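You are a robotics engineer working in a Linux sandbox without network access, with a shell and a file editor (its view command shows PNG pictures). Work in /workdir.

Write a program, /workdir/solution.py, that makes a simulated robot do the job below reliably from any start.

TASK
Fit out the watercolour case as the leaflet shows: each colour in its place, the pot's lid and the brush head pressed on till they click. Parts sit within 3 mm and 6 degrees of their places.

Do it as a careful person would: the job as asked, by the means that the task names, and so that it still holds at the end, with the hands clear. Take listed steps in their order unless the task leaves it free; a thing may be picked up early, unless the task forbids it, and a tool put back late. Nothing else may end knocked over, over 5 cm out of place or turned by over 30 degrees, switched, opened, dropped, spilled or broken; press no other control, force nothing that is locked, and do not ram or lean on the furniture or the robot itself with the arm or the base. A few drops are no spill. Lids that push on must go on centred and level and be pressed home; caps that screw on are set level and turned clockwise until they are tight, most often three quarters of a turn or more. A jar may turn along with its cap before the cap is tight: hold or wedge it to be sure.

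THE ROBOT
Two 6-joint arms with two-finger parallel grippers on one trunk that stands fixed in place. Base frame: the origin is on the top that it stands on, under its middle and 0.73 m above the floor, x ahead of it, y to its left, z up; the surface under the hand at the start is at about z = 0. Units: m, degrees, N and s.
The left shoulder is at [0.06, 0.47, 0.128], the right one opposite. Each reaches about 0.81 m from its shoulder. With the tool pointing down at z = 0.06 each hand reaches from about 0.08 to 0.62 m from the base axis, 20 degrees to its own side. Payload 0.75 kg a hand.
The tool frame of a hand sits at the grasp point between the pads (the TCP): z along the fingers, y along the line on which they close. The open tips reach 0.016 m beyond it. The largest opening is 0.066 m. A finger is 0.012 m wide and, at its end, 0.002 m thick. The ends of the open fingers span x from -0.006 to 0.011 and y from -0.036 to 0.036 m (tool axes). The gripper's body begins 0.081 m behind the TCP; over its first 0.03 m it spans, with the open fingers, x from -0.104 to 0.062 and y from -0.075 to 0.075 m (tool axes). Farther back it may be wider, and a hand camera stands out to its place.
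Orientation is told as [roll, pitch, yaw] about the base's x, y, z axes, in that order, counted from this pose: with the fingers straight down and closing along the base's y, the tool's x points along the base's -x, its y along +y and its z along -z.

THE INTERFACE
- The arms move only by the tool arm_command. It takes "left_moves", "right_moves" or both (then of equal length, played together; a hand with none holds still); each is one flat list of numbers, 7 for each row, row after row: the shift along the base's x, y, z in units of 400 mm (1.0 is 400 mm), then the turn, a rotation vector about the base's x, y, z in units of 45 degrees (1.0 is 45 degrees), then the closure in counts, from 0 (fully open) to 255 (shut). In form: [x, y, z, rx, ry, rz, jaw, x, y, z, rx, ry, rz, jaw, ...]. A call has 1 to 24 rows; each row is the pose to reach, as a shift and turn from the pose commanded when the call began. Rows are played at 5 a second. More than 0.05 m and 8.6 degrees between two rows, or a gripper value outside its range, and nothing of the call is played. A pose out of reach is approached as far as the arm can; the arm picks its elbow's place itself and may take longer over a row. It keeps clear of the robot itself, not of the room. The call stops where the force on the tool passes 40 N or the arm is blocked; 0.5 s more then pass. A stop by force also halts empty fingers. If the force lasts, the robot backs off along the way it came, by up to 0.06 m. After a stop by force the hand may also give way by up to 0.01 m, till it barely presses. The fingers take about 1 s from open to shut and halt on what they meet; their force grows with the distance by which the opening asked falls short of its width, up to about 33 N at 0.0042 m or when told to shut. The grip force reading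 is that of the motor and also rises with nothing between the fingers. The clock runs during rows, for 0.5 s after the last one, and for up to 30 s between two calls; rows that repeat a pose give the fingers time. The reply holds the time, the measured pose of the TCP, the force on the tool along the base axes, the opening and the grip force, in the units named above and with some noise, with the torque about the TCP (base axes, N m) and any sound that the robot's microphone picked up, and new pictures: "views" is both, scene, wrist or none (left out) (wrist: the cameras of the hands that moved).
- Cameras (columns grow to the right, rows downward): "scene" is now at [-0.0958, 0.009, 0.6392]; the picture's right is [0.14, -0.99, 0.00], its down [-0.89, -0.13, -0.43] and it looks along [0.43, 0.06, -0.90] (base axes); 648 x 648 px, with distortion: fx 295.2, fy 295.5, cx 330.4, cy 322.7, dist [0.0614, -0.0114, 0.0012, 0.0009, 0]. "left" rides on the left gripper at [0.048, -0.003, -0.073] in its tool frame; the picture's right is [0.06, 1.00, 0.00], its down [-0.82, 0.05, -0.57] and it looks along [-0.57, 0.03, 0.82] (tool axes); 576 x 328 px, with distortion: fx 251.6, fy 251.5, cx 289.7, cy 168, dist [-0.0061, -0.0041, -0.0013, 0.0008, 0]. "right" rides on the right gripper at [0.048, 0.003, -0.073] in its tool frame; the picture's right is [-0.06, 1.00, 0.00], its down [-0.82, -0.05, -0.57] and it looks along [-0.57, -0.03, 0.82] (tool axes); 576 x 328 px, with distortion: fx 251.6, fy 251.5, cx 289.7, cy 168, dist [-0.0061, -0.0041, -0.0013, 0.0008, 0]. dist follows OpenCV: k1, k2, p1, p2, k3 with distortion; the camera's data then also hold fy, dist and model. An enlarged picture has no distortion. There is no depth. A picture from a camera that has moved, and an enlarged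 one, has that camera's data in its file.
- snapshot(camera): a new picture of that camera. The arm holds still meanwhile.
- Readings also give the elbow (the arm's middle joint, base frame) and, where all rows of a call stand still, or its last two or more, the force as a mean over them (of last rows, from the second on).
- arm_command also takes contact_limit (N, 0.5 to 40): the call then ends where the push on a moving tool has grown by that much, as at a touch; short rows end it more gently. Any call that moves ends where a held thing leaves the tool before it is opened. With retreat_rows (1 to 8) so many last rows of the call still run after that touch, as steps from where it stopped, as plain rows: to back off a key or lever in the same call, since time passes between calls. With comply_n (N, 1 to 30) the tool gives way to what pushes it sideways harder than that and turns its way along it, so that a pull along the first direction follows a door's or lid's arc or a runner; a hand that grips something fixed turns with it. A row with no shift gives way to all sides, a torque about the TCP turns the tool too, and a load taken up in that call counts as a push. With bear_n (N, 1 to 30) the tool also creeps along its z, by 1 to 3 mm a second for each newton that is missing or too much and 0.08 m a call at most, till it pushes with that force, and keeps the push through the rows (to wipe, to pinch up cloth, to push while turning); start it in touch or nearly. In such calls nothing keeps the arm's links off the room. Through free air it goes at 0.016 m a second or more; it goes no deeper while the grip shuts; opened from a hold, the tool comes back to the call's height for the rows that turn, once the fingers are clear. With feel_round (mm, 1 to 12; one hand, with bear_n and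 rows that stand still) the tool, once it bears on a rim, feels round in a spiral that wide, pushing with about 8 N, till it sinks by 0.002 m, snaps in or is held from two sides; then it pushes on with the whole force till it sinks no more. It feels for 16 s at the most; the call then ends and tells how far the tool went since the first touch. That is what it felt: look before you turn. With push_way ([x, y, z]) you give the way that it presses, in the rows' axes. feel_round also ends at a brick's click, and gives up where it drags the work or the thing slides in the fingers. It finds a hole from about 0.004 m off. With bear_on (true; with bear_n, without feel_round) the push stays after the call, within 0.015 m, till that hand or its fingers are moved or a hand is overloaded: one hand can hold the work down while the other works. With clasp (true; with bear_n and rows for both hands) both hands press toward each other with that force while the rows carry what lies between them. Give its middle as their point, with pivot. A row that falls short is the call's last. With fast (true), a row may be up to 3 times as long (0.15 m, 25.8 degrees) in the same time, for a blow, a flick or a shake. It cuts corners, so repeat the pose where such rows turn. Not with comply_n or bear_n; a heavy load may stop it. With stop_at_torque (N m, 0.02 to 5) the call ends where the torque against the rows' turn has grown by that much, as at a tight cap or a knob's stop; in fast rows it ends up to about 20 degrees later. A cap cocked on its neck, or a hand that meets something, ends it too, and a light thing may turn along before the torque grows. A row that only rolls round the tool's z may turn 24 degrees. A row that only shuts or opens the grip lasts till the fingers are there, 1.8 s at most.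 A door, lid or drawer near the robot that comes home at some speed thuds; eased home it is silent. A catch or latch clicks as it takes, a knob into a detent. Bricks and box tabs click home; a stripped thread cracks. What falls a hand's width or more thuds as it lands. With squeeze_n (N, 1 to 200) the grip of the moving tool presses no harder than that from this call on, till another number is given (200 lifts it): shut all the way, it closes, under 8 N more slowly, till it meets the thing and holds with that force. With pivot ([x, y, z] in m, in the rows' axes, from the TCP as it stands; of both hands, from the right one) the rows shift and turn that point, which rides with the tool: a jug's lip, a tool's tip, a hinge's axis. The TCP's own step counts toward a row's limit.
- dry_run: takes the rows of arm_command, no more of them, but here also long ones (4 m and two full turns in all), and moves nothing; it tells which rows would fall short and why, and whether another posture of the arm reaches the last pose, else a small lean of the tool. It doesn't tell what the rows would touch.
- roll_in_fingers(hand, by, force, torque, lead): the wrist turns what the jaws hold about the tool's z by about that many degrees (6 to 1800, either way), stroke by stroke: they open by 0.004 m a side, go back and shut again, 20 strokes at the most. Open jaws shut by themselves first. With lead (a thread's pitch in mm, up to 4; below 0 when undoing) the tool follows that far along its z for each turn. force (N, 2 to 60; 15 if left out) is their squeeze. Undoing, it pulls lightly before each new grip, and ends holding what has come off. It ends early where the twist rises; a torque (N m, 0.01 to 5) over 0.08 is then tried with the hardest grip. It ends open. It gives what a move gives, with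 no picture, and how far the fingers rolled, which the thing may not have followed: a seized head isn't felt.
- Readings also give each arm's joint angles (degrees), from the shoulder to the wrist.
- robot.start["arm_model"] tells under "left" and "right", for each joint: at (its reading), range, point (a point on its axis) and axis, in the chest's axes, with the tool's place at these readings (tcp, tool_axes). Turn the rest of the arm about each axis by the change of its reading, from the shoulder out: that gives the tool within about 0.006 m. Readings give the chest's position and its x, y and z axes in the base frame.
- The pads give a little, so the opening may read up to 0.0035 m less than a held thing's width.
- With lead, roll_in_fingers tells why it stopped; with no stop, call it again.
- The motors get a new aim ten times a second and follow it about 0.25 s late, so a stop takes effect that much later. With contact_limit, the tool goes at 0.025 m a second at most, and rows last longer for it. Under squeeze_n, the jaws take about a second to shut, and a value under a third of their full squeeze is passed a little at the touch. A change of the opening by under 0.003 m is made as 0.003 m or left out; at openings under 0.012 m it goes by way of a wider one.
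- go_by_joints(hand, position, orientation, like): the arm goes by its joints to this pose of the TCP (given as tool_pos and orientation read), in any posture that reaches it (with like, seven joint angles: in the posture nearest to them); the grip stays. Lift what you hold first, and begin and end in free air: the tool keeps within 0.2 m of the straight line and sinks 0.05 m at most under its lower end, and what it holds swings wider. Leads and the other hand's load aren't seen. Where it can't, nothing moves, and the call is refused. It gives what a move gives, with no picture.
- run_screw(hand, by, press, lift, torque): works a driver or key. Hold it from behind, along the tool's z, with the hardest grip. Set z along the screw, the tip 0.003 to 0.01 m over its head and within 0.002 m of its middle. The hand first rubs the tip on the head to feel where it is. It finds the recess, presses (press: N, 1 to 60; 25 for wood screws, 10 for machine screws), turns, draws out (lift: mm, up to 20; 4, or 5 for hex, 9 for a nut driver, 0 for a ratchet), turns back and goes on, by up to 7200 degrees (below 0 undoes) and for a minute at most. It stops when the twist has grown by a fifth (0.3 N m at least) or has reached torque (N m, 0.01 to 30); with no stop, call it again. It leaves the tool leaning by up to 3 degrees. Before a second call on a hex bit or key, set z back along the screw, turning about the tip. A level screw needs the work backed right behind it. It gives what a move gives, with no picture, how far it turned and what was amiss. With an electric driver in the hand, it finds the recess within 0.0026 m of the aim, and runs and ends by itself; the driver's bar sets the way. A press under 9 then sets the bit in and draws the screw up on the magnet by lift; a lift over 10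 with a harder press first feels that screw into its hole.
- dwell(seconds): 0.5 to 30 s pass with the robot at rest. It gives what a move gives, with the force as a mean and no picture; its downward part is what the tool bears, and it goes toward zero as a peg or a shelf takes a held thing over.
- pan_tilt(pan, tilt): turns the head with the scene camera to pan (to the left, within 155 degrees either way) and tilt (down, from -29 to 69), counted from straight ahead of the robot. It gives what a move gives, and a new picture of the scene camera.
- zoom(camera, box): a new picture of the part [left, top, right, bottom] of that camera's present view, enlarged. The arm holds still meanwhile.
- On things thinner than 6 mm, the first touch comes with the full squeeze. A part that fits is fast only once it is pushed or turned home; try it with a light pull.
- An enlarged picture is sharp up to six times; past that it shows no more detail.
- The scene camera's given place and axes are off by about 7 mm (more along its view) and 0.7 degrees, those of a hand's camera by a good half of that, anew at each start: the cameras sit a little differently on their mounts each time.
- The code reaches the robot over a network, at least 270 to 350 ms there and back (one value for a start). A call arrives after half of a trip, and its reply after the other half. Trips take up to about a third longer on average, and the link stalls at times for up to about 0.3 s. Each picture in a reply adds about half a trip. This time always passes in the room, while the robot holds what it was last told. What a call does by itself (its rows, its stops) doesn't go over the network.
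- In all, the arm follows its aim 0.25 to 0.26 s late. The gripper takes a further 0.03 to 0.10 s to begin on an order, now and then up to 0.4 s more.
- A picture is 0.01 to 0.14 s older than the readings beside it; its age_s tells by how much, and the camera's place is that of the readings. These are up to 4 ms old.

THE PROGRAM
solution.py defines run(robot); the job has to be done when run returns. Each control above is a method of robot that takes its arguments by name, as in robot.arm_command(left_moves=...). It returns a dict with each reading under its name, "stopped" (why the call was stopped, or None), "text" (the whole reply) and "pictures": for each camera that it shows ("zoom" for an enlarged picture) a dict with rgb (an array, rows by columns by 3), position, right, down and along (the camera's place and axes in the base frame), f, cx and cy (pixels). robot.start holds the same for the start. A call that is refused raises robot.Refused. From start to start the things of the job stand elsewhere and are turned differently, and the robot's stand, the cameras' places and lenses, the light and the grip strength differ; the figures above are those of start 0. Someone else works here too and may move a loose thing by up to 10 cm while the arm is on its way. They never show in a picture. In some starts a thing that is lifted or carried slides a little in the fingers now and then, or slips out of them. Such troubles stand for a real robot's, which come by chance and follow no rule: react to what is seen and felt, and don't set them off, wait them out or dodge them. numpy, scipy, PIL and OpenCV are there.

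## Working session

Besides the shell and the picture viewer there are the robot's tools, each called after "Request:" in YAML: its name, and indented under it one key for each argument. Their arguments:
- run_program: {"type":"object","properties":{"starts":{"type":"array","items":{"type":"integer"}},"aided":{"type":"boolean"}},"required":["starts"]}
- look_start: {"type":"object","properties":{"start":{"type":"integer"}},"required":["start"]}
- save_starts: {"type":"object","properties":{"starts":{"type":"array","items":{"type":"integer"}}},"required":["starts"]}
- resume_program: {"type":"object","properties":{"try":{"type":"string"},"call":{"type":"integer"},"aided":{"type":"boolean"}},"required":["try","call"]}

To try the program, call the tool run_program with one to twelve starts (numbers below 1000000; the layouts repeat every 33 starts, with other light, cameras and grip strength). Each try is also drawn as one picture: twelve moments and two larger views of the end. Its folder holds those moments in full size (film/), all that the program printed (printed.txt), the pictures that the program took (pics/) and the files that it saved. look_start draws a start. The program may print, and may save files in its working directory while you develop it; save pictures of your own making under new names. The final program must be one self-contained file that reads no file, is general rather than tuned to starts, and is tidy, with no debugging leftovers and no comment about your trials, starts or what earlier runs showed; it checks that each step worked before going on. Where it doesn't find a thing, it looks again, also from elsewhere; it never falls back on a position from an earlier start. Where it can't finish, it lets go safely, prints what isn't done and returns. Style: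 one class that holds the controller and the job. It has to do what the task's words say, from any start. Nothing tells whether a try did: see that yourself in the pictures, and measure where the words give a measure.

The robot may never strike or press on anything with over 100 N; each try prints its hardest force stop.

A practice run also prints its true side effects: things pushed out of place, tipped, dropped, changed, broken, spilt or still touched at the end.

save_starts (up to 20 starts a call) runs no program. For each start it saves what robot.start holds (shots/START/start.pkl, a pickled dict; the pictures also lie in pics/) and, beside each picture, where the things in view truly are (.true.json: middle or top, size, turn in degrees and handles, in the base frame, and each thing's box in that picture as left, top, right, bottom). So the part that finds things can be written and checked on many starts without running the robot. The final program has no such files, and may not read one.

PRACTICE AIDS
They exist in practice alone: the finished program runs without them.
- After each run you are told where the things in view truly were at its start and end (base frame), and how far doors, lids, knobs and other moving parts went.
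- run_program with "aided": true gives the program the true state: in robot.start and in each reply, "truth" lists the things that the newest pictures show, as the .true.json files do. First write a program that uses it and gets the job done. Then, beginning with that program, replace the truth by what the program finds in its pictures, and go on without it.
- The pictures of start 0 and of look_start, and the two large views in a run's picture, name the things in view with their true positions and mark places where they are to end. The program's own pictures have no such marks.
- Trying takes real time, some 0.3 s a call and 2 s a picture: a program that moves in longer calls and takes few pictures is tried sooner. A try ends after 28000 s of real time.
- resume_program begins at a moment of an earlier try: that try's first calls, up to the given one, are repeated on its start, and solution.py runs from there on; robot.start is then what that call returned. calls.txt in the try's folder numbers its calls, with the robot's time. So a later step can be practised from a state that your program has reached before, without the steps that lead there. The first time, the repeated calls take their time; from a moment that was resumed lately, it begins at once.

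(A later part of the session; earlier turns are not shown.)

```bash
cd /workdir && ls && wc -l src/*.py && cat src/a_geom.py src/b_shapes.py
```

```text
__pycache__
build.sh
dev
main.py
mont.py
pics
runs
shots
solution.py
src
start0
  153 src/a_geom.py
  215 src/b_shapes.py
  261 src/c_vision.py
   84 src/d_gripper.py
  206 src/e_job.py
  176 src/f_detect.py
   98 src/g_plan.py
   58 src/h_calibrate.py
  164 src/i_handle.py
   66 src/j_run.py
    3 src/z_run.py
 1484 total
"""Fits out the watercolour case with two arms, a scene camera and two hand cameras.

Every part has an edge model that is searched for and fitted in enlarged pictures. Cameras and
arms are calibrated on the case. A part is measured just before it is gripped, again in the hand
together with its place, and once more after it is let go. Lengths are in mm, angles in radians.
"""
from types import SimpleNamespace

import cv2
import numpy as np
from numpy.lib.stride_tricks import sliding_window_view
from scipy.optimize import least_squares, linear_sum_assignment
from scipy.spatial.transform import Rotation

DEG = np.pi / 180
X, Y, Z = np.eye(3)


# ---------------------------------------------------------------- rigid motions

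def unit(v):
    return v / (np.linalg.norm(v, axis=-1, keepdims=True) + 1e-12)


def rigid(rotation=np.eye(3), place=np.zeros(3)):
    """Poses (4 x 4) from rotation matrices and places; leading axes broadcast."""
    lead = np.broadcast_shapes(np.shape(rotation)[:-2], np.shape(place)[:-1])
    pose = np.zeros(lead + (4, 4))
    pose[..., :3, :3], pose[..., :3, 3], pose[..., 3, 3] = rotation, place, 1
    return pose


def shift(place):
    return rigid(place=place)


def turn(axis, angle=1.0):
    """Poses turned by the rotation vectors axis * angle."""
    vector = np.asarray(axis, float) * np.asarray(angle, float)[..., None]
    matrices = Rotation.from_rotvec(vector.reshape(-1, 3)).as_matrix()
    return rigid(matrices.reshape(vector.shape + (3,)))


def inverse(pose):
    back = np.swapaxes(pose[..., :3, :3], -1, -2)
    return rigid(back, -(back @ pose[..., :3, 3:])[..., 0])


def spin(pose, vectors):
    return vectors @ np.swapaxes(pose[..., :3, :3], -1, -2)


def carry(pose, points):
    return spin(pose, points) + pose[..., None, :3, 3]


def nudged(pose, step):
    """The pose shifted by step[:3] and turned about its own origin by step[3:], in outer axes."""
    return rigid(turn(step[3:])[:3, :3] @ pose[:3, :3], pose[:3, 3] + step[:3])


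def gap(pose, base):
    """The step that nudges base into pose."""
    rotation = Rotation.from_matrix(pose[:3, :3] @ base[:3, :3].T)
    return np.r_[pose[:3, 3] - base[:3, 3], rotation.as_rotvec()]


def angle_between(a, b):
    return np.arccos(np.clip((unit(a) * unit(b)).sum(-1), -1, 1))


def lies_flat(pose):
    """Whether one of the pose's axes is upright."""
    return np.abs(pose[..., 2, :3]).max(-1) > np.cos(2 * DEG)


def levelled(pose, axis=None):
    """The pose turned the shortest way till one of its axes, by default the nearest, is upright."""
    if axis is None:
        nearest = np.abs(pose[2, :3]).argmax()
        axis = np.eye(3)[nearest] * np.sign(pose[2, nearest])
    up = spin(pose, axis)
    return nudged(pose, np.r_[0, 0, 0, unit(np.cross(up, Z) + 1e-9 * X) * angle_between(up, Z)])


def all_pairs(first, second):
    """Every pose of first followed by every pose of second."""
    return (first.reshape(-1, 1, 4, 4) @ second.reshape(1, -1, 4, 4)).reshape(-1, 4, 4)


def grid(*axes):
    return np.stack(np.meshgrid(*axes, indexing="ij"), -1).reshape(-1, len(axes)).astype(float)


# ---------------------------------------------------------------- arm kinematics

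def arm_links(model, chest):
    """Link sizes and joint ranges from the robot's arm model, for joints about z, y, y, z, y, z."""
    moving = [0, 1, 3, 4, 5, 6]
    points, axes = 1000 * np.array(model["point"])[moving], np.array(model["axis"])[moving]
    fore = points[4] - points[2]
    hand = 1000 * np.array(model["tcp"]) - points[4]
    signs = np.sign([axes[0, 2], 1, 1, axes[3] @ fore, 1, axes[5] @ hand])
    upper = points[2] - points[1]
    pitch = DEG * model["at"][1]
    upper_lean = np.arcsin(upper @ np.cross(axes[1], Z) / np.linalg.norm(upper)) - pitch
    return SimpleNamespace(
        shoulder=1000 * np.array(chest) + points[1], upper=np.linalg.norm(upper),
        upper_lean=upper_lean, fore=np.linalg.norm(fore), hand=np.linalg.norm(hand),
        limits=np.sort(DEG * np.array(model["range"])[moving] * signs[:, None]))


def forward(links, q):
    """Tool poses for joint angles q (..., 6)."""
    q = np.moveaxis(np.asarray(q, float), -1, 0)
    waist = turn(Z, q[0])
    upper, fore = waist @ turn(Y, q[1] + links.upper_lean), waist @ turn(Y, q[1] + q[2])
    tool = fore @ turn(Z, q[3]) @ turn(Y, q[4]) @ turn(Z, q[5])
    tool[..., :3, 3] = (links.shoulder + links.upper * upper[..., :3, 2]
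                        + links.fore * fore[..., :3, 2] + links.hand * tool[..., :3, 2])
    return tool


def backward(links, tool):
    """Joint angles with the elbow up and the wrist bent down; out of reach the arm is straight."""
    x, y, z = np.moveaxis(tool[..., :3, 3] - links.hand * tool[..., :3, 2] - links.shoulder, -1, 0)
    waist, out = np.arctan2(y, x), np.hypot(x, y)
    span, slope = np.hypot(out, z), np.arctan2(out, z)
    a, b = links.upper, links.fore
    upper = slope - np.arccos(np.clip((a * a + span ** 2 - b * b) / (2 * a * span), -1, 1))
    fore = slope + np.arccos(np.clip((b * b + span ** 2 - a * a) / (2 * b * span), -1, 1))
    w = turn(Y, -fore) @ turn(Z, -waist) @ tool
    shoulder = upper - links.upper_lean
    return np.stack([waist, shoulder, fore - shoulder, np.arctan2(w[..., 1, 2], w[..., 0, 2]),
                     np.arccos(np.clip(w[..., 2, 2], -1, 1)),
                     np.arctan2(w[..., 2, 1], -w[..., 2, 0])], -1)


def lead(q, heading):
    """How far the aims must lie ahead of the soft joints: for weight, and for friction."""
    upper, fore = np.sin(q[1]), np.sin(q[1] + q[2])
    sag = np.array([0, 1.05 * upper + 0.78 * fore, 0.6 * fore, 0, 0, 0])
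    friction = np.array([0.27, 0.27 + 0.36 * abs(sag[1]), 0.42, 0.11, 0.11, 0.33])
    return DEG * (friction * heading - sag)


def thrifty_step(slopes, error):
    """A joint step against a weighted error; as every move scatters, it moves few joints."""
    choices = slopes * grid(*[(0, 1)] * 6)[1:, None]
    steps = np.linalg.pinv(choices, 1e-9) @ error
    scatter = choices * DEG * np.array([0.09, 0.12, 0.16, 0.08, 0.1, 0.12])
    return steps[np.argmin(((steps @ slopes.T - error) ** 2).sum(1) + (scatter ** 2).sum((1, 2)))]


# ---------------------------------------------------------------- edge models
# A row of an edge table: point, direction, the normals of the two faces that meet there, radius
# of rounding, side and slope (for the outline of a round wall), weight, and polarity (1 where
# the inside of a loop is known to be darker).

def edge_rows(points, direction, faces, radius=0, side=0, slope=0, weight=1, polarity=0):
    vectors = [np.broadcast_to(v, points.shape) for v in (points, direction, *faces)]
    numbers = [np.broadcast_to(n, len(points)) for n in (radius, side, slope, weight, polarity)]
    return np.column_stack(vectors + numbers).astype(float)


def meeting_faces(kind, out):
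    return {"flat": (Z, Z), "top": (Z, out), "foot": (-Z, out), "floor": (-out, -out)}[kind]


def line(a, b, count, faces=(Z, Z), **traits):
    a, b = np.array(a, float), np.array(b, float)
    along = (np.arange(count) + 0.9) / (count + 0.8)
    return edge_rows(a + along[:, None] * (b - a), unit(b - a), faces, **traits)


def frame(centre, size, counts, kind="flat", **traits):
    """A level rectangle, run through anticlockwise."""
    corners = centre + np.array([[-1, -1, 0], [1, -1, 0], [1, 1, 0], [-1, 1, 0]]) * [*size, 0] / 2
    return np.vstack([line(corners[i], corners[(i + 1) % 4], counts[i % 2],
                           meeting_faces(kind, out), **traits)
                      for i, out in enumerate((-Y, X, Y, -X))])


def ring(centre, diameter, count, kind="flat", **traits):
    out = turn(Z, (np.arange(count) + 0.5) * 2 * np.pi / count)[:, :3, 0]
    return edge_rows(centre + out * diameter / 2, np.cross(Z, out), meeting_faces(kind, out),
                     **traits)


def cuboid(size, counts, radius=0, foot=0):
    """The edges of a box, rounded by radius; at the foot, shade hides that much more of it."""
    x, y, z = np.array(size) - 2 * radius
    uprights = [line((a * x / 2, b * y / 2, radius), (a * x / 2, b * y / 2, radius + z), counts[2],
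                     (a * X, b * Y), radius=radius) for a in (1, -1) for b in (1, -1)]
    return np.vstack([frame((radius + z) * Z, (x, y), counts, "top", radius=radius),
                      frame((radius + foot) * Z, (x, y), counts, "foot", radius=radius), *uprights])


def wall(profile, count):
    """Both outlines of a round wall with this profile of (height, diameter) pairs."""
    rows, along = [], (np.arange(count) + 0.7) / (count + 0.4)
    for (z0, d0), (z1, d1) in zip(profile, profile[1:]):
        rows += [edge_rows(np.outer(z0 + along * (z1 - z0), Z), Z, (Z, Z), side=side,
                           radius=(d0 + along * (d1 - d0)) / 2, slope=(d1 - d0) / (z1 - z0) / 2)
                 for side in (1, -1)]
    return np.vstack(rows)


def pocket(centre, size, depth, counts):
    """Rim and floor of a rectangular hollow or, if size is one number, of a round one."""
    loop = ring if np.isscalar(size) else frame
    return np.vstack([loop(np.array(centre, float), size, counts),
                      loop(centre - depth * Z, size, counts, "floor", weight=0.7)])


def outline(edges, eye):
    """Points, directions and weights (0 if unseen) of the edges for eyes in the model's frame."""
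    point, direction, face_a, face_b = (edges[:, i:i + 3] for i in (0, 3, 6, 9))
    radius, side, slope, weight = edges[:, 12:16].T
    sight = eye[..., None, :] - point
    ray = unit(sight)
    facing_a, facing_b = (ray * face_a).sum(-1), (ray * face_b).sum(-1)
    crease = np.minimum(facing_a, facing_b) > 0
    middle, grazing = unit(face_a + face_b), unit(np.cross(direction, ray))
    grazing *= np.sign((grazing * middle).sum(-1))[..., None]
    out = np.where(crease[..., None], middle, grazing)
    slant = np.where(crease, np.minimum(1, 3 * np.minimum(facing_a, facing_b)), 1)
    seen = (weight * slant * np.linalg.norm(np.cross(direction, ray), axis=-1)
            * (np.maximum(facing_a, facing_b) > 0) * np.where(crease & (radius > 0), 0.2, 1))
    direction = np.broadcast_to(direction, out.shape).copy()
    k = side != 0
    if k.any():
        level = sight[..., k, :] * [1, 1, 0]
        cos = (slope[k] * sight[..., k, 2] + radius[k]) / (np.linalg.norm(level, axis=-1) + 1e-9)
        cos = np.clip(cos, -1, 1)[..., None]
        out[..., k, :] = unit(level) * cos + np.cross(Z, unit(level)) * side[k, None] * np.sqrt(1 - cos ** 2)
        direction[..., k, :] = Z + slope[k, None] * out[..., k, :]
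        seen[..., k] = weight[k] * (np.abs(cos[..., 0]) < 0.9)
    return point + radius[:, None] * out, direction, seen


def patch(centre, u, v, colour):
    """A row of a skin table: a face's middle, its half sides, and its colour (white is 1)."""
    return np.r_[centre, u, v, np.broadcast_to(colour, 3)]


def box_skin(size, inset, colour, top_colour):
    half, rows = np.array(size) / 2, []
    for i, sign in grid(range(3), (1, -1)).astype(int):
        u, v = (np.eye(3)[(i + k) % 3] * (half - inset) for k in (1, 2))
        rows.append(patch(half[2] * Z + sign * np.eye(3)[i] * half, u, sign * v,
                          top_colour if i == 2 and sign > 0 else colour))
    return rows


def round_skin(low, high, diameter, colour):
    return [patch((low + high) / 2 * Z + out * diameter / 2, np.cross(Z, out) * diameter / 16,
                  (high - low) / 2 * Z, colour)
            for out in turn(Z, np.arange(12) * np.pi / 6)[:, :3, 0]]


def shape(name, size, edges, skin=np.zeros((0, 12)), is_round=False, leans=((0, 1),), grip=0,
          sure=0.6):
    """A model whose origin is the middle of its bounding box; its tables start from its foot.

    leans lists the ways it is looked for: (degrees off upright, number of directions). It is
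    gripped on its axis, grip above its middle, and counts as found from a score of sure on.
    """
    edges, skin, half = np.vstack(edges), np.array(skin, float), np.array(size) / 2
    edges[:, 2] -= half[2]
    skin[:, 2] -= half[2]
    hull = grid(*[np.linspace(-1, 1, 3 + int(h / 4)) for h in half])
    hull = hull[np.abs(hull).max(1) == 1]
    if is_round:
        hull[:, :2] = unit(hull[:, :2]) * np.abs(hull[:, :2]).max(1, keepdims=True)
    return SimpleNamespace(name=name, half=half, edges=edges, skin=skin, hull=hull * half,
                           is_round=is_round, leans=leans, grip=grip, sure=sure)


def attitudes(model, cell):
    """Turned poses to look for a model in, so close together that one fits within about a cell."""
    steps = int(np.pi * np.linalg.norm(model.half[:2 + model.is_round]) / cell / 1.9) + 1
    poses = []
    for degrees, count in model.leans:
        leaning = turn(turn(Z, np.arange(count) * np.pi / count)[:, :3, 0], DEG * degrees)
        yaws = 2 * steps if 0 < degrees < 180 else 1 if model.is_round else steps
        poses.append(all_pairs(turn(Z, np.arange(yaws) * np.pi / steps), leaning))
    return np.concatenate(poses)


PAINTS = {"yellow": (0.95, 0.80, 0.12), "orange": (0.94, 0.45, 0.14), "red": (0.81, 0.21, 0.19),
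          "pink": (0.92, 0.46, 0.65), "purple": (0.41, 0.24, 0.59), "blue": (0.17, 0.29, 0.70),
          "teal": (0.14, 0.60, 0.60), "green": (0.23, 0.55, 0.20), "beige": (0.85, 0.71, 0.52),
          "brown": (0.41, 0.25, 0.17), "grey": (0.55, 0.57, 0.60), "black": (0.18, 0.19, 0.19)}
ANY_PAINT, WOOD, SLATE = -1, np.array([0.55, 0.39, 0.295]), np.array([0.41, 0.47, 0.49])
CELL_PITCH, CELL_DEPTH = 26.0, 4.5

BOARD = shape("board", (320, 820, 12), [frame(12 * Z, (320, 820), (10, 24))])
CASE = shape("case", (189.8, 271.5, 22), [
    cuboid((189.8, 271.5, 22), (20, 28, 1)),
    pocket((60.8, 38.2, 22), (40, 168.6), 4.7, (6, 22)),
    pocket((0.7, 38.2, 22), (40, 168.6), 4.7, (6, 22)),
    pocket((-57.7, 88.5, 22), 51.6, 6.2, 28),
    pocket((-57.8, 12.1, 22), (34.2, 52.3), 7, (6, 9)),
    pocket((52.7, -92.5, 22), 43.1, 11.5, 28),
    ring((-42.6, -92.6, 22), 12.6, 14),
    frame((-77.6, -85.6, 22), (14.3, 50.5), (3, 8))])
PAN = shape("pan", (20, 31, 14), [
    cuboid((20, 31, 13.6), (6, 9, 4), radius=1.2, foot=0.8),
    frame(14 * Z, (17.8, 28.7), (6, 9), polarity=1)],
    box_skin((20, 31, 14), 2.4, 1.08, ANY_PAINT),
    leans=((0, 1), (16, 4), (32, 6), (48, 6), (68, 4), (90, 2), (120, 2), (180, 1)), grip=0.5)
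CARRIER = shape("carrier", (166, 38, 12), [
    cuboid((166, 38, 12), (28, 8, 2)),
    *[pocket(((i - 2.5) * CELL_PITCH, 0, 12), (21.6, 32.8), CELL_DEPTH, (3, 4)) for i in range(6)]],
    leans=((0, 1), (4.5, 2), (9, 4), (14, 4), (22, 1)), grip=0.5)
DISH = shape("dish", (50, 50, 18), [
    ring(18 * Z, 50, 32, "top"), pocket((0, 0, 18), 43.9, 14, 32), ring(0 * Z, 50, 32, "foot"),
    wall([(0, 50), (18, 50)], 3)],
    [patch(4 * Z, 8 * X, 8 * Y, 0.95), *round_skin(3, 15, 50, 1)],
    True, ((0, 1), (12, 1), (24, 1), (36, 1)))
BLOCK = shape("block", (50, 32, 22), [cuboid((50, 32, 22), (12, 8, 5), radius=3.1)],
              box_skin((50, 32, 22), 4, (0.6, 0.8, 0.92), (0.5, 0.75, 0.92)),
              leans=((0, 1), (14, 4), (28, 6), (42, 4), (90, 2)), sure=0.48)
POT = shape("pot", (42, 42, 45), [
    ring(45 * Z, 35, 28, "top"), ring(45 * Z, 31, 28, polarity=1),
    ring(2 * Z, 38, 28, "foot", radius=2), wall([(3, 42), (30, 42)], 7)],
    round_skin(5, 28, 42, 1),
    True, ((0, 1), (10, 1), (20, 1), (30, 1), (40, 1), (75, 1), (90, 1), (105, 1)))
LID = shape("lid", (41, 41, 12), [
    ring(11 * Z, 39, 36, "top", radius=1), ring(0 * Z, 41, 36, "foot"),
    wall([(0, 41), (11, 41)], 3)],
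    [patch(12 * Z, 12.5 * X, 12.5 * Y, (0.26, 0.42, 0.8))],
    True, ((0, 1), (14, 1), (28, 1), (42, 1)), grip=-2, sure=0.5)
HANDLE = shape("handle", (12, 12, 81), [
    wall([(0, 12), (70, 12)], 16), ring(70 * Z, 12, 14, "top"), ring(0 * Z, 12, 12, "foot"),
    wall([(71, 6), (80, 6)], 3), ring(81 * Z, 3.8, 6, "top")],
    round_skin(18, 66, 11, (0.75, 0.56, 0.12)), True, ((0, 1), (5, 1), (90, 1)), grip=14, sure=0.45)
HEAD = shape("head", (12, 12, 57.6), [
    wall([(0, 12), (17.6, 12), (32.7, 7.7)], 5), ring(0 * Z, 12, 16, "foot"),
    wall([(32.7, 7.7), (38.7, 8.4), (44.7, 7), (50.7, 4.4), (57.6, 0.6)], 2)],
    [*round_skin(3, 24, 10, 0.2), *round_skin(36, 48, 6, (0.66, 0.47, 0.35))],
    True, ((0, 1), (90, 1)), grip=-21)
STAND = shape("stand", (40, 40, 15.5), [cuboid((40, 40, 15.5), (8, 8, 2)), ring(15.5 * Z, 14, 12)],
              [patch(15.5 * Z + 14 * out, 3 * out, 17 * np.cross(Z, out), (0.88, 0.75, 0.55))
               for out in (X, Y, -X, -Y)], sure=0.42)

PARTS = STAND, HEAD, HANDLE, POT, LID, DISH, BLOCK, CARRIER, PAN


def leaflet(case):
    """The places in the leaflet's order: a part sinks by depth into the seat on its base."""
    def place(name, model, base, x, y, depth, yaw=0, press=0):
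        top = (base.shape.half[2] + model.half[2] - depth) * Z
        return SimpleNamespace(name=name, shape=model, base=base, depth=depth, press=press, thing=None,
                               seat=shift(top + [x, y, 0]) @ turn(Z, DEG * yaw))

    root = SimpleNamespace(shape=CASE, thing=case)
    carriers = [place(row + " carrier", CARRIER, root, x, 38.2, 4.7, 90)
                for row, x in (("far", 60.8), ("near", 0.7))]
    pans = [place(paint, PAN, carriers[i // 6], (2.5 - i % 6) * CELL_PITCH, 0, CELL_DEPTH)
            for i, paint in enumerate(PAINTS)]
    pot = place("pot", POT, root, 52.7, -92.5, 11.5)
    handle = place("brush handle", HANDLE, root, -42.6, -92.6, 17)
    return [*carriers, *pans, place("dish", DISH, root, -57.7, 88.5, 6.2),
            place("block", BLOCK, root, -57.8, 12.1, 7, 90), pot,
            place("lid", LID, pot, 0, 0, 9, press=30), handle,
            place("brush head", HEAD, handle, 0, 0, 11, press=30)]
```

```bash
cd /workdir && cat src/c_vision.py src/d_gripper.py
```

```text
# ---------------------------------------------------------------- pictures

def camera_pose(picture):
    axes = np.column_stack([picture["right"], picture["down"], picture["along"]])
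    return rigid(Rotation.from_matrix(axes).as_matrix(), 1000 * np.array(picture["position"]))


def make_view(picture, pose):
    rgb = np.asarray(picture["rgb"], np.float32)
    return SimpleNamespace(rgb=rgb, smooth=cv2.GaussianBlur(rgb, (0, 0), 0.7), pose=pose,
                           f=picture["f"], centre=np.array([picture["cx"], picture["cy"]]),
                           free=np.ones(rgb.shape[:2], np.uint8), white=None)


def project(view, points):
    local = (points - view.pose[:3, 3]) @ view.pose[:3, :3]
    return view.f * local[..., :2] / np.maximum(local[..., 2:], 1) + view.centre


def sample(image, pixels):
    flat = pixels.reshape(-1, 2).astype(np.float32)
    padded = np.resize(flat, (len(flat) // 256 + 1, 256, 2))
    values = cv2.remap(image, padded, None, cv2.INTER_LINEAR, borderMode=cv2.BORDER_REPLICATE)
    return values.reshape(-1, 3)[:len(flat)].reshape(pixels.shape[:-1] + (3,))


def in_sight(view, pixels):
    height, width = view.free.shape
    column, row = np.moveaxis(np.clip(pixels, 0, [width - 1, height - 1]).astype(int), -1, 0)
    inside = (column > 2) & (row > 2) & (column < width - 3) & (row < height - 3)
    return inside & (view.free[row, column] > 0)


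def covered(points, eye, things):
    """Which points lie in or behind any of these things."""
    hidden = np.zeros(points.shape[:-1], bool)
    for thing in things:
        to_thing, half = inverse(thing.pose), thing.shape.half + [0.4, 0.4, -0.3]
        start = spin(to_thing, points) + to_thing[:3, 3]
        way = spin(to_thing, eye - points) + 1e-9
        ends = (-half - start) / way, (half - start) / way
        enter, leave = np.minimum(*ends).max(-1), np.maximum(*ends).min(-1)
        if thing.shape.is_round:
            nearest = -(start * way)[..., :2].sum(-1) / (way[..., :2] ** 2).sum(-1)
            closest = start + way * np.clip(nearest, np.maximum(enter, 0), leave)[..., None]
            leave = np.where(np.hypot(closest[..., 0], closest[..., 1]) < half[0], leave, -1)
        hidden |= np.maximum(enter, 0) < np.minimum(leave, 1)
    return hidden


def visible_edges(view, thing, others):
    """World points, pixels, picture normals, weights and polarities of the edges in sight."""
    eye = view.pose[:3, 3]
    points, directions, weights = outline(thing.shape.edges, (inverse(thing.pose) @ view.pose)[:3, 3])
    points, directions = carry(thing.pose, points), spin(thing.pose, directions)
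    pixels = project(view, points)
    tangents = unit(project(view, points + 0.1 * directions) - pixels)
    keep = (weights > 0) & in_sight(view, pixels)
    keep[keep] = ~covered(points[keep], eye, [other for other in others if other is not thing])
    normals = tangents[:, ::-1] * [-1, 1]
    return SimpleNamespace(points=points[keep], pixels=pixels[keep], normals=normals[keep],
                           weights=weights[keep], polarity=thing.shape.edges[keep, 16],
                           share=weights[keep].sum() / max(weights.sum(), 1e-9))


def seek_edges(view, edges, reach):
    """Offset along its normal (pixels) and strength of the picture's edge nearest to each point."""
    steps = np.arange(-reach - 2, reach + 3)
    normals = edges.normals[:, None, None]
    patch = (edges.pixels[:, None, None] + normals * steps[:, None, None]
             + normals[..., ::-1] * [1, -1] * np.array([-2, -0.7, 0.7, 2])[:, None])
    profile = sample(view.smooth, patch).mean(2)
    change = (profile[:, 2:] - profile[:, :-2]) / 2
    strength = np.sqrt((change ** 2).mean(2))
    before, here, after = strength[:, :-2], strength[:, 1:-1], strength[:, 2:]
    peak = (here >= before) & (here > after)
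    merit = peak * here / (here + 3) * np.exp(-0.5 * (steps[2:-2] / (0.6 * reach)) ** 2)
    merit *= np.where(change[:, 1:-1].sum(2) * edges.polarity[:, None] < 0, 0.3, 1)
    best = np.arange(len(merit)), merit.argmax(1)
    bend = np.minimum(before[best] - 2 * here[best] + after[best], -1e-6)
    offset = steps[2:-2][best[1]] + np.clip(0.5 * (before[best] - after[best]) / bend, -0.5, 0.5)
    return offset, here[best] * peak[best]


def pixels_per_mm(view, place):
    return view.f / max((place - view.pose[:3, 3]) @ view.pose[:3, 2], 1)


def leeway(lengths, degrees, axes=np.eye(4)):
    """Weights of a pose's prior, from the expected errors along and about the given axes."""
    spread = np.r_[np.broadcast_to(lengths, 3), DEG * np.broadcast_to(degrees, 3)]
    return np.kron(np.eye(2), axes[:3, :3].T) / spread[:, None]


def fit(view, priors, others=(), camera=None, reaches=(4, 3, 2, 2)):
    """Moves things, and the camera if it has a prior, till their edges lie on the picture's.

    priors is a list of (thing, leeway); a thing whose leeway is None stays. Each thing gets
    .match, the share of its visible edges that were found, and .share, the share in sight.
    Returns the summed weight of the edges found.
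    """
    things = [thing for thing, _ in priors]
    loose = [(item, prior, item.pose) for item, prior in [*priors, (view, camera)]
             if prior is not None]
    for reach in reaches:
        slopes, offsets, weights = [], [], []
        for thing in things:
            edges = visible_edges(view, thing, others)
            offset, strength = seek_edges(view, edges, reach)
            local = (edges.points - view.pose[:3, 3]) @ view.pose[:3, :3]
            pull = np.column_stack([edges.normals, -(edges.normals * local[:, :2]).sum(1) / local[:, 2]])
            pull = spin(view.pose, pull * view.f / local[:, 2:])
            slopes.append(np.hstack([
                np.hstack([pull, np.cross(edges.points - item.pose[:3, 3], pull)])
                * ((item is thing) - (item is view)) for item, _, _ in loose]))
            offsets.append(offset)
            weights.append(edges.weights * strength ** 2 / (strength ** 2 + 2))
        slopes, offsets, weights = np.vstack(slopes), np.hstack(offsets), np.hstack(weights)
        held = np.zeros((slopes.shape[1],) * 2)
        for i, (_, prior, _) in enumerate(loose):
            held[6 * i:6 * i + 6, 6 * i:6 * i + 6] = prior.T @ prior
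        drift = np.hstack([gap(item.pose, start) for item, _, start in loose])
        step = np.zeros(len(drift))
        for scale in (0.5 * reach, 0.3 * reach, 0.2 * reach, 0.2 * reach):
            robust = slopes.T * weights / (1 + ((offsets - slopes @ step) / scale) ** 2)
            step = np.linalg.solve(robust @ slopes + held, robust @ offsets - held @ drift)
        for i, (item, _, _) in enumerate(loose):
            item.pose = nudged(item.pose, step[6 * i:6 * i + 6])
    evidence = 0
    for thing in things:
        edges = visible_edges(view, thing, others)
        tolerance = 0.6 + 0.12 * pixels_per_mm(view, thing.pose[:3, 3])
        offset, strength = seek_edges(view, edges, 2)
        found = np.exp(-0.5 * (offset / tolerance) ** 2) * np.sqrt(strength ** 2 / (strength ** 2 + 9))
        dx, dy = (edges.pixels - project(view, thing.pose[:3, 3])).T
        sector = (np.arctan2(dy, dx) * 4 / np.pi + 4).astype(int)
        totals, hits = (np.bincount(sector, edges.weights * part) + 1e-9 for part in (1, found))
        all_round = np.exp(totals @ np.log(0.04 + 0.96 * hits / totals) / (totals.sum() + 1e-9))
        thing.match = all_round * totals.sum() / (totals.sum() + 0.06 * thing.shape.edges[:, 15].sum())
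        thing.share = edges.share
        evidence += hits.sum()
    return evidence


def fit_best(view, item, starts, priors, others=(), camera=None):
    """Fits with an item (a thing or the view) at each of several starts, and keeps the best."""
    items = [view] + [thing for thing, _ in priors]
    prior = next(prior for other, prior in [*priors, (view, camera)] if other is item)
    expected, poses, results = item.pose, [other.pose for other in items], []
    for start in starts:
        for other, pose in zip(items, poses):
            other.pose = start if other is item else pose
        evidence = fit(view, priors, others, camera, (5, 4, 3, 2, 2))
        surprise = np.log1p(np.sum((prior @ gap(item.pose, expected)) ** 2) / 4)
        results.append((evidence - 3 * surprise, [dict(vars(other)) for other in items]))
    for other, state in zip(items, max(results, key=lambda result: result[0])[1]):
        vars(other).update(state)


def colour_fit(view, model, poses, others=()):
    """How well (0 to 1) the picture has the model's colours at each pose, for each of the paints."""
    eye, skin = view.pose[:3, 3], model.skin
    if not len(skin):
        return np.ones((len(poses), 1))
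    spots = skin[:, None, :3] + grid(*[np.linspace(-1, 1, 4)] * 2) @ skin[:, 3:9].reshape(-1, 2, 3)
    points = carry(poses, spots.reshape(-1, 3)).reshape(-1, *spots.shape)
    normals = spin(poses, np.cross(skin[:, 3:6], skin[:, 6:9]))
    pixels = project(view, points)
    facing = (unit(eye - points) * unit(normals)[:, :, None]).sum(-1)
    weights = ((facing - 0.2).clip(0) * np.linalg.norm(normals, axis=-1, keepdims=True)
               * in_sight(view, pixels) * ~covered(points, eye, others))
    painted = skin[:, 9:] == ANY_PAINT
    paints = np.array(list(PAINTS.values()))[:len(PAINTS) if painted.any() else 1]
    colours = np.where(painted, paints[:, None], skin[:, 9:])[:, None, :, None]
    seen = sample(view.smooth, pixels) / view.white
    level = (seen * unit(colours)).sum(-1)
    hue_error = np.sqrt(((seen ** 2).sum(-1) - level ** 2).clip(0)) / (0.05 + 0.06 * level)
    upness, full = unit(normals)[..., 2:].clip(0), np.linalg.norm(colours, axis=-1)
    mean = (level * weights).sum(-1, keepdims=True) / (weights.sum(-1, keepdims=True) + 1e-9)
    mean = np.clip(mean, (0.25 + 0.45 * upness ** 2) * full, 1.4 * full)
    level_error = (level - mean) / (0.04 + mean * (0.3 - 0.22 * np.maximum(upness, painted[:, :1])))
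    agreement = 1 / (1 + (hue_error ** 2 + level_error ** 2) ** 2 / 4)
    shares = weights / (weights.sum((1, 2), keepdims=True) + 1e-3)
    telling = 0.78 + 0.22 * (5 * shares[:, painted[:, 0]].sum((1, 2)) + ~painted.any()).clip(0, 1)
    return (telling * (agreement * shares).sum((2, 3))).T


def edge_maps(view, plane, cells, cell):
    """Edge strength (0 to 1) in eight directions on a square grid of a plane, 2 * cells + 1 wide."""
    fine = max(1, round(cell * pixels_per_mm(view, plane[:3, 3]) / 1.2))
    pitch, width = cell / fine, 2 * cells * fine + 1
    on_plane = np.array([[pitch, 0, -cells * cell], [0, pitch, -cells * cell], [0, 0, 0], [0, 0, 1]])
    lens = np.array([[view.f, 0, view.centre[0]], [0, view.f, view.centre[1]], [0, 0, 1]])
    warp = lens @ (inverse(view.pose) @ plane @ on_plane)[:3]
    image, free = (cv2.warpPerspective(source, warp, (width, width),
                                       flags=cv2.INTER_LINEAR | cv2.WARP_INVERSE_MAP)
                   for source in (view.smooth, view.free))
    free = cv2.erode(free, np.ones((5, 5), np.uint8))
    dx, dy = cv2.Sobel(image, -1, 1, 0, scale=1 / 8), cv2.Sobel(image, -1, 0, 1, scale=1 / 8)
    mean = np.full((1, 3), 1 / 3, np.float32)
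    xx, xy, yy = (cv2.blur(cv2.transform(a, mean), (3, 3)) for a in (dx * dx, dx * dy, dy * dy))
    maps = []
    for angle in np.arange(8) * np.pi / 8:
        cos, sin = float(np.cos(angle)), float(np.sin(angle))
        along = np.maximum(xx * cos ** 2 + 2 * xy * cos * sin + yy * sin ** 2, 0)
        clear = np.maximum(np.sqrt(np.maximum(xx + yy - along, 0)) - 1.3 * np.sqrt(along), 0)
        strength = np.where(free > 0, clear / (clear + 1.5), np.float32(0.2))
        maps.append(cv2.GaussianBlur(strength, (0, 0), 0.45 * fine)[::fine, ::fine])
    return np.array(maps)


def search(view, model, poses, plane, extent, cell, others=(), count=48):
    """Slides each pose within a plane, by up to extent either way, and scores its edges.

    Returns the best score at each shift, the number of the pose that has it, and the shifts.
    """
    eye = view.pose[:3, 3]
    points, directions, weights = outline(model.edges, (inverse(poses) @ view.pose)[:, :3, 3])
    points, directions = carry(poses, points), spin(poses, directions)
    weights = weights * ~covered(points, eye, others)
    total = np.cumsum(weights + 1e-9, axis=1)
    marks = (np.arange(count) + 0.5) / count * total[:, -1:]
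    chosen = np.arange(len(poses))[:, None], (total[:, None] < marks[..., None]).sum(2)
    source = (inverse(plane) @ view.pose)[:3, 3]
    spots = []
    for p in points[chosen], points[chosen] + 0.1 * directions[chosen]:
        ray = carry(inverse(plane), p) - source
        spots.append((source - ray * source[2] / ray[..., 2:])[..., :2] / cell)
    tangent = spots[1] - spots[0]
    sector = np.round(np.arctan2(tangent[..., 1], tangent[..., 0]) * 8 / np.pi).astype(int) % 8
    spot, slide = np.clip(np.round(spots[0]), -250, 250).astype(int), int(np.ceil(extent / cell))
    margin = np.abs(spot).max()
    maps = (1000 * edge_maps(view, plane, slide + margin, cell)).astype(np.uint16)
    span = 2 * slide + 1
    windows = sliding_window_view(maps, (span, span), axis=(1, 2))
    scores = np.array([windows[k, s[:, 1] + margin, s[:, 0] + margin].sum(0, dtype=np.uint16)
                       for k, s in zip(sector, spot)])
    steps = cell * np.arange(-slide, slide + 1)
    shifts = steps[None, :, None] * plane[:3, 0] + steps[:, None, None] * plane[:3, 1]
    evidence = total[:, -1] / (total[:, -1] + 0.06 * model.edges[:, 15].sum())
    return scores * (evidence / (900 * count)).astype(np.float32)[:, None, None], shifts


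def align(view, thing, extent, turns=((0, 0, 0),), depths=(0,), others=()):
    """Moves a thing across and along the line of sight, and by turns (degrees), to its best match."""
    place = thing.pose[:3, 3]
    ray = unit(place - view.pose[:3, 3])
    across = unit(np.cross(view.pose[:3, 1], ray))
    plane = rigid(np.column_stack([across, np.cross(ray, across), ray]), place)
    poses = all_pairs(shift(place + np.outer(depths, ray)), turn(turns, DEG) @ rigid(thing.pose[:3, :3]))
    cell = max(1.2 / pixels_per_mm(view, place), extent / 30)
    scores, shifts = search(view, thing.shape, poses, plane, extent, cell,
                            [other for other in others if other is not thing], 64)
    best = np.unravel_index(scores.argmax(), scores.shape)
    thing.pose = shift(shifts[best[1:]]) @ poses[best[0]]
    return scores[best]


def best_of(things):
    return max(things, key=lambda thing: thing.score, default=None)


# ---------------------------------------------------------------- the gripper
# The tool frame used here lies between the fingertips: z along the fingers, y across them.

TIPS = shift((4.4, 0, 16.1))
DOWN = np.diag([-1.0, 1, -1, 1])
FULL_OPENING = 66.0
POSTURE = DEG * np.array([[-135, -95, 28, -125, 12, -166], [135, 62, 165, 125, 120, 166]])


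def finger_corners(opening, depth):
    """Corners of both fingers' cross-sections this far behind the tips."""
    xs = -5 - 0.36 * min(depth, 55), 5 + 0.194 * depth
    ys = opening / 2 - 0.1 + 0.1 * depth, opening / 2 + 1.5 + 0.45 * min(depth, 65)
    return np.array([[[x, side * y, -depth] for x in xs for y in ys] for side in (1, -1)])


def finger_shape(opening):
    """The fingers' edges that the hand camera sees."""
    edges = []
    for tip, root in zip(finger_corners(opening, 0), finger_corners(opening, 28)):
        edges += [line(tip[0], tip[2], 6, (X, X))]
        edges += [line(tip[i], root[i], 12, (X, X)) for i in (0, 2, 3)]
    return shape("fingers", (0, 0, 0), edges)


def gripper_points(opening):
    """Points on the fingers, the camera and the body, each with the room it needs (4th column)."""
    sections = np.vstack([finger_corners(opening, depth)
                          for depth in (0, 4, 8, 13, 19, 26, 35, 46, 60, 78)])
    points = np.vstack([
        sections.reshape(-1, 3), (sections[:, :2] + sections[:, 2:]).reshape(-1, 3) / 2,
        grid((30, 44, 58), (-22, 0, 22), [-87]),
        grid(np.linspace(-108, 58, 10), np.linspace(-75, 75, 9), [-97]),
        grid((-108, -25, 58), (-75, 0, 75), (-135, -180)), grid((-45, 45), (-45, 45), [-250])])
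    return np.column_stack([points, np.minimum(-0.08 * points[:, 2], 12)])


def grasps(model):
    """Poses of the tool in a model's frame, with the width held and a cost for each."""
    sides = [0] if model.is_round else np.flatnonzero(model.half < FULL_OPENING / 2 - 5)
    found = []
    for side, way, angle, short in grid(sides, (1, -1), np.arange(0, 360, 7.5), (0, 2)):
        across = way * np.eye(3)[int(side)]
        towards = spin(turn(across, DEG * angle), -Z if side < 2 else X)
        axes = np.column_stack([np.cross(across, towards), across, towards])
        if way > 0 or not model.is_round:
            found.append((rigid(axes, model.grip * Z - short * towards), 2 * model.half[int(side)],
                          0.4 * short + 0.5 * (model is BLOCK and side == 0)))
    return SimpleNamespace(**dict(zip(("poses", "widths", "costs"), map(np.array, zip(*found)))))


def symmetries(model, step=15):
    return turn(Z, DEG * np.arange(0, 360, step if model.is_round else 180))


def nearest_twin(model, pose, like):
    """Of the poses in which a model looks the same as at pose, the one nearest to like."""
    twins = pose @ symmetries(model, 0.25)
    return twins[(twins * like)[:, :3, :3].sum((1, 2)).argmax()]


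def solid(size, pose, is_round=False):
    """An obstacle."""
    return SimpleNamespace(shape=SimpleNamespace(half=np.array(size) / 2, is_round=is_round), pose=pose)


def clearance(poses, points, obstacles):
    """For each pose, the least room that its points have to spare (40 mm at the most)."""
    room = np.full(len(poses), 40.0)
    world = carry(poses, points[:, :3]).astype(np.float32)
    low, high = world.min(1) - 52, world.max(1) + 52
    for obstacle in obstacles:
        place, half = obstacle.pose[:3, 3], obstacle.shape.half
        extent = np.abs(obstacle.pose[:3, :3]) @ half
        near = ((low < place + extent) & (high > place - extent)).all(1)
        local = np.abs((world[near] - place) @ obstacle.pose[:3, :3])
        if obstacle.shape.is_round:
            local, half = np.dstack([np.hypot(local[..., 0], local[..., 1]), local[..., 2]]), half[1:]
        beyond = local - half
        distance = np.sqrt((beyond.clip(0) ** 2).sum(2)) + np.minimum(beyond.max(2), 0)
        room[near] = np.minimum(room[near], (distance - points[:, 3]).min(1, initial=40))
    return room
```

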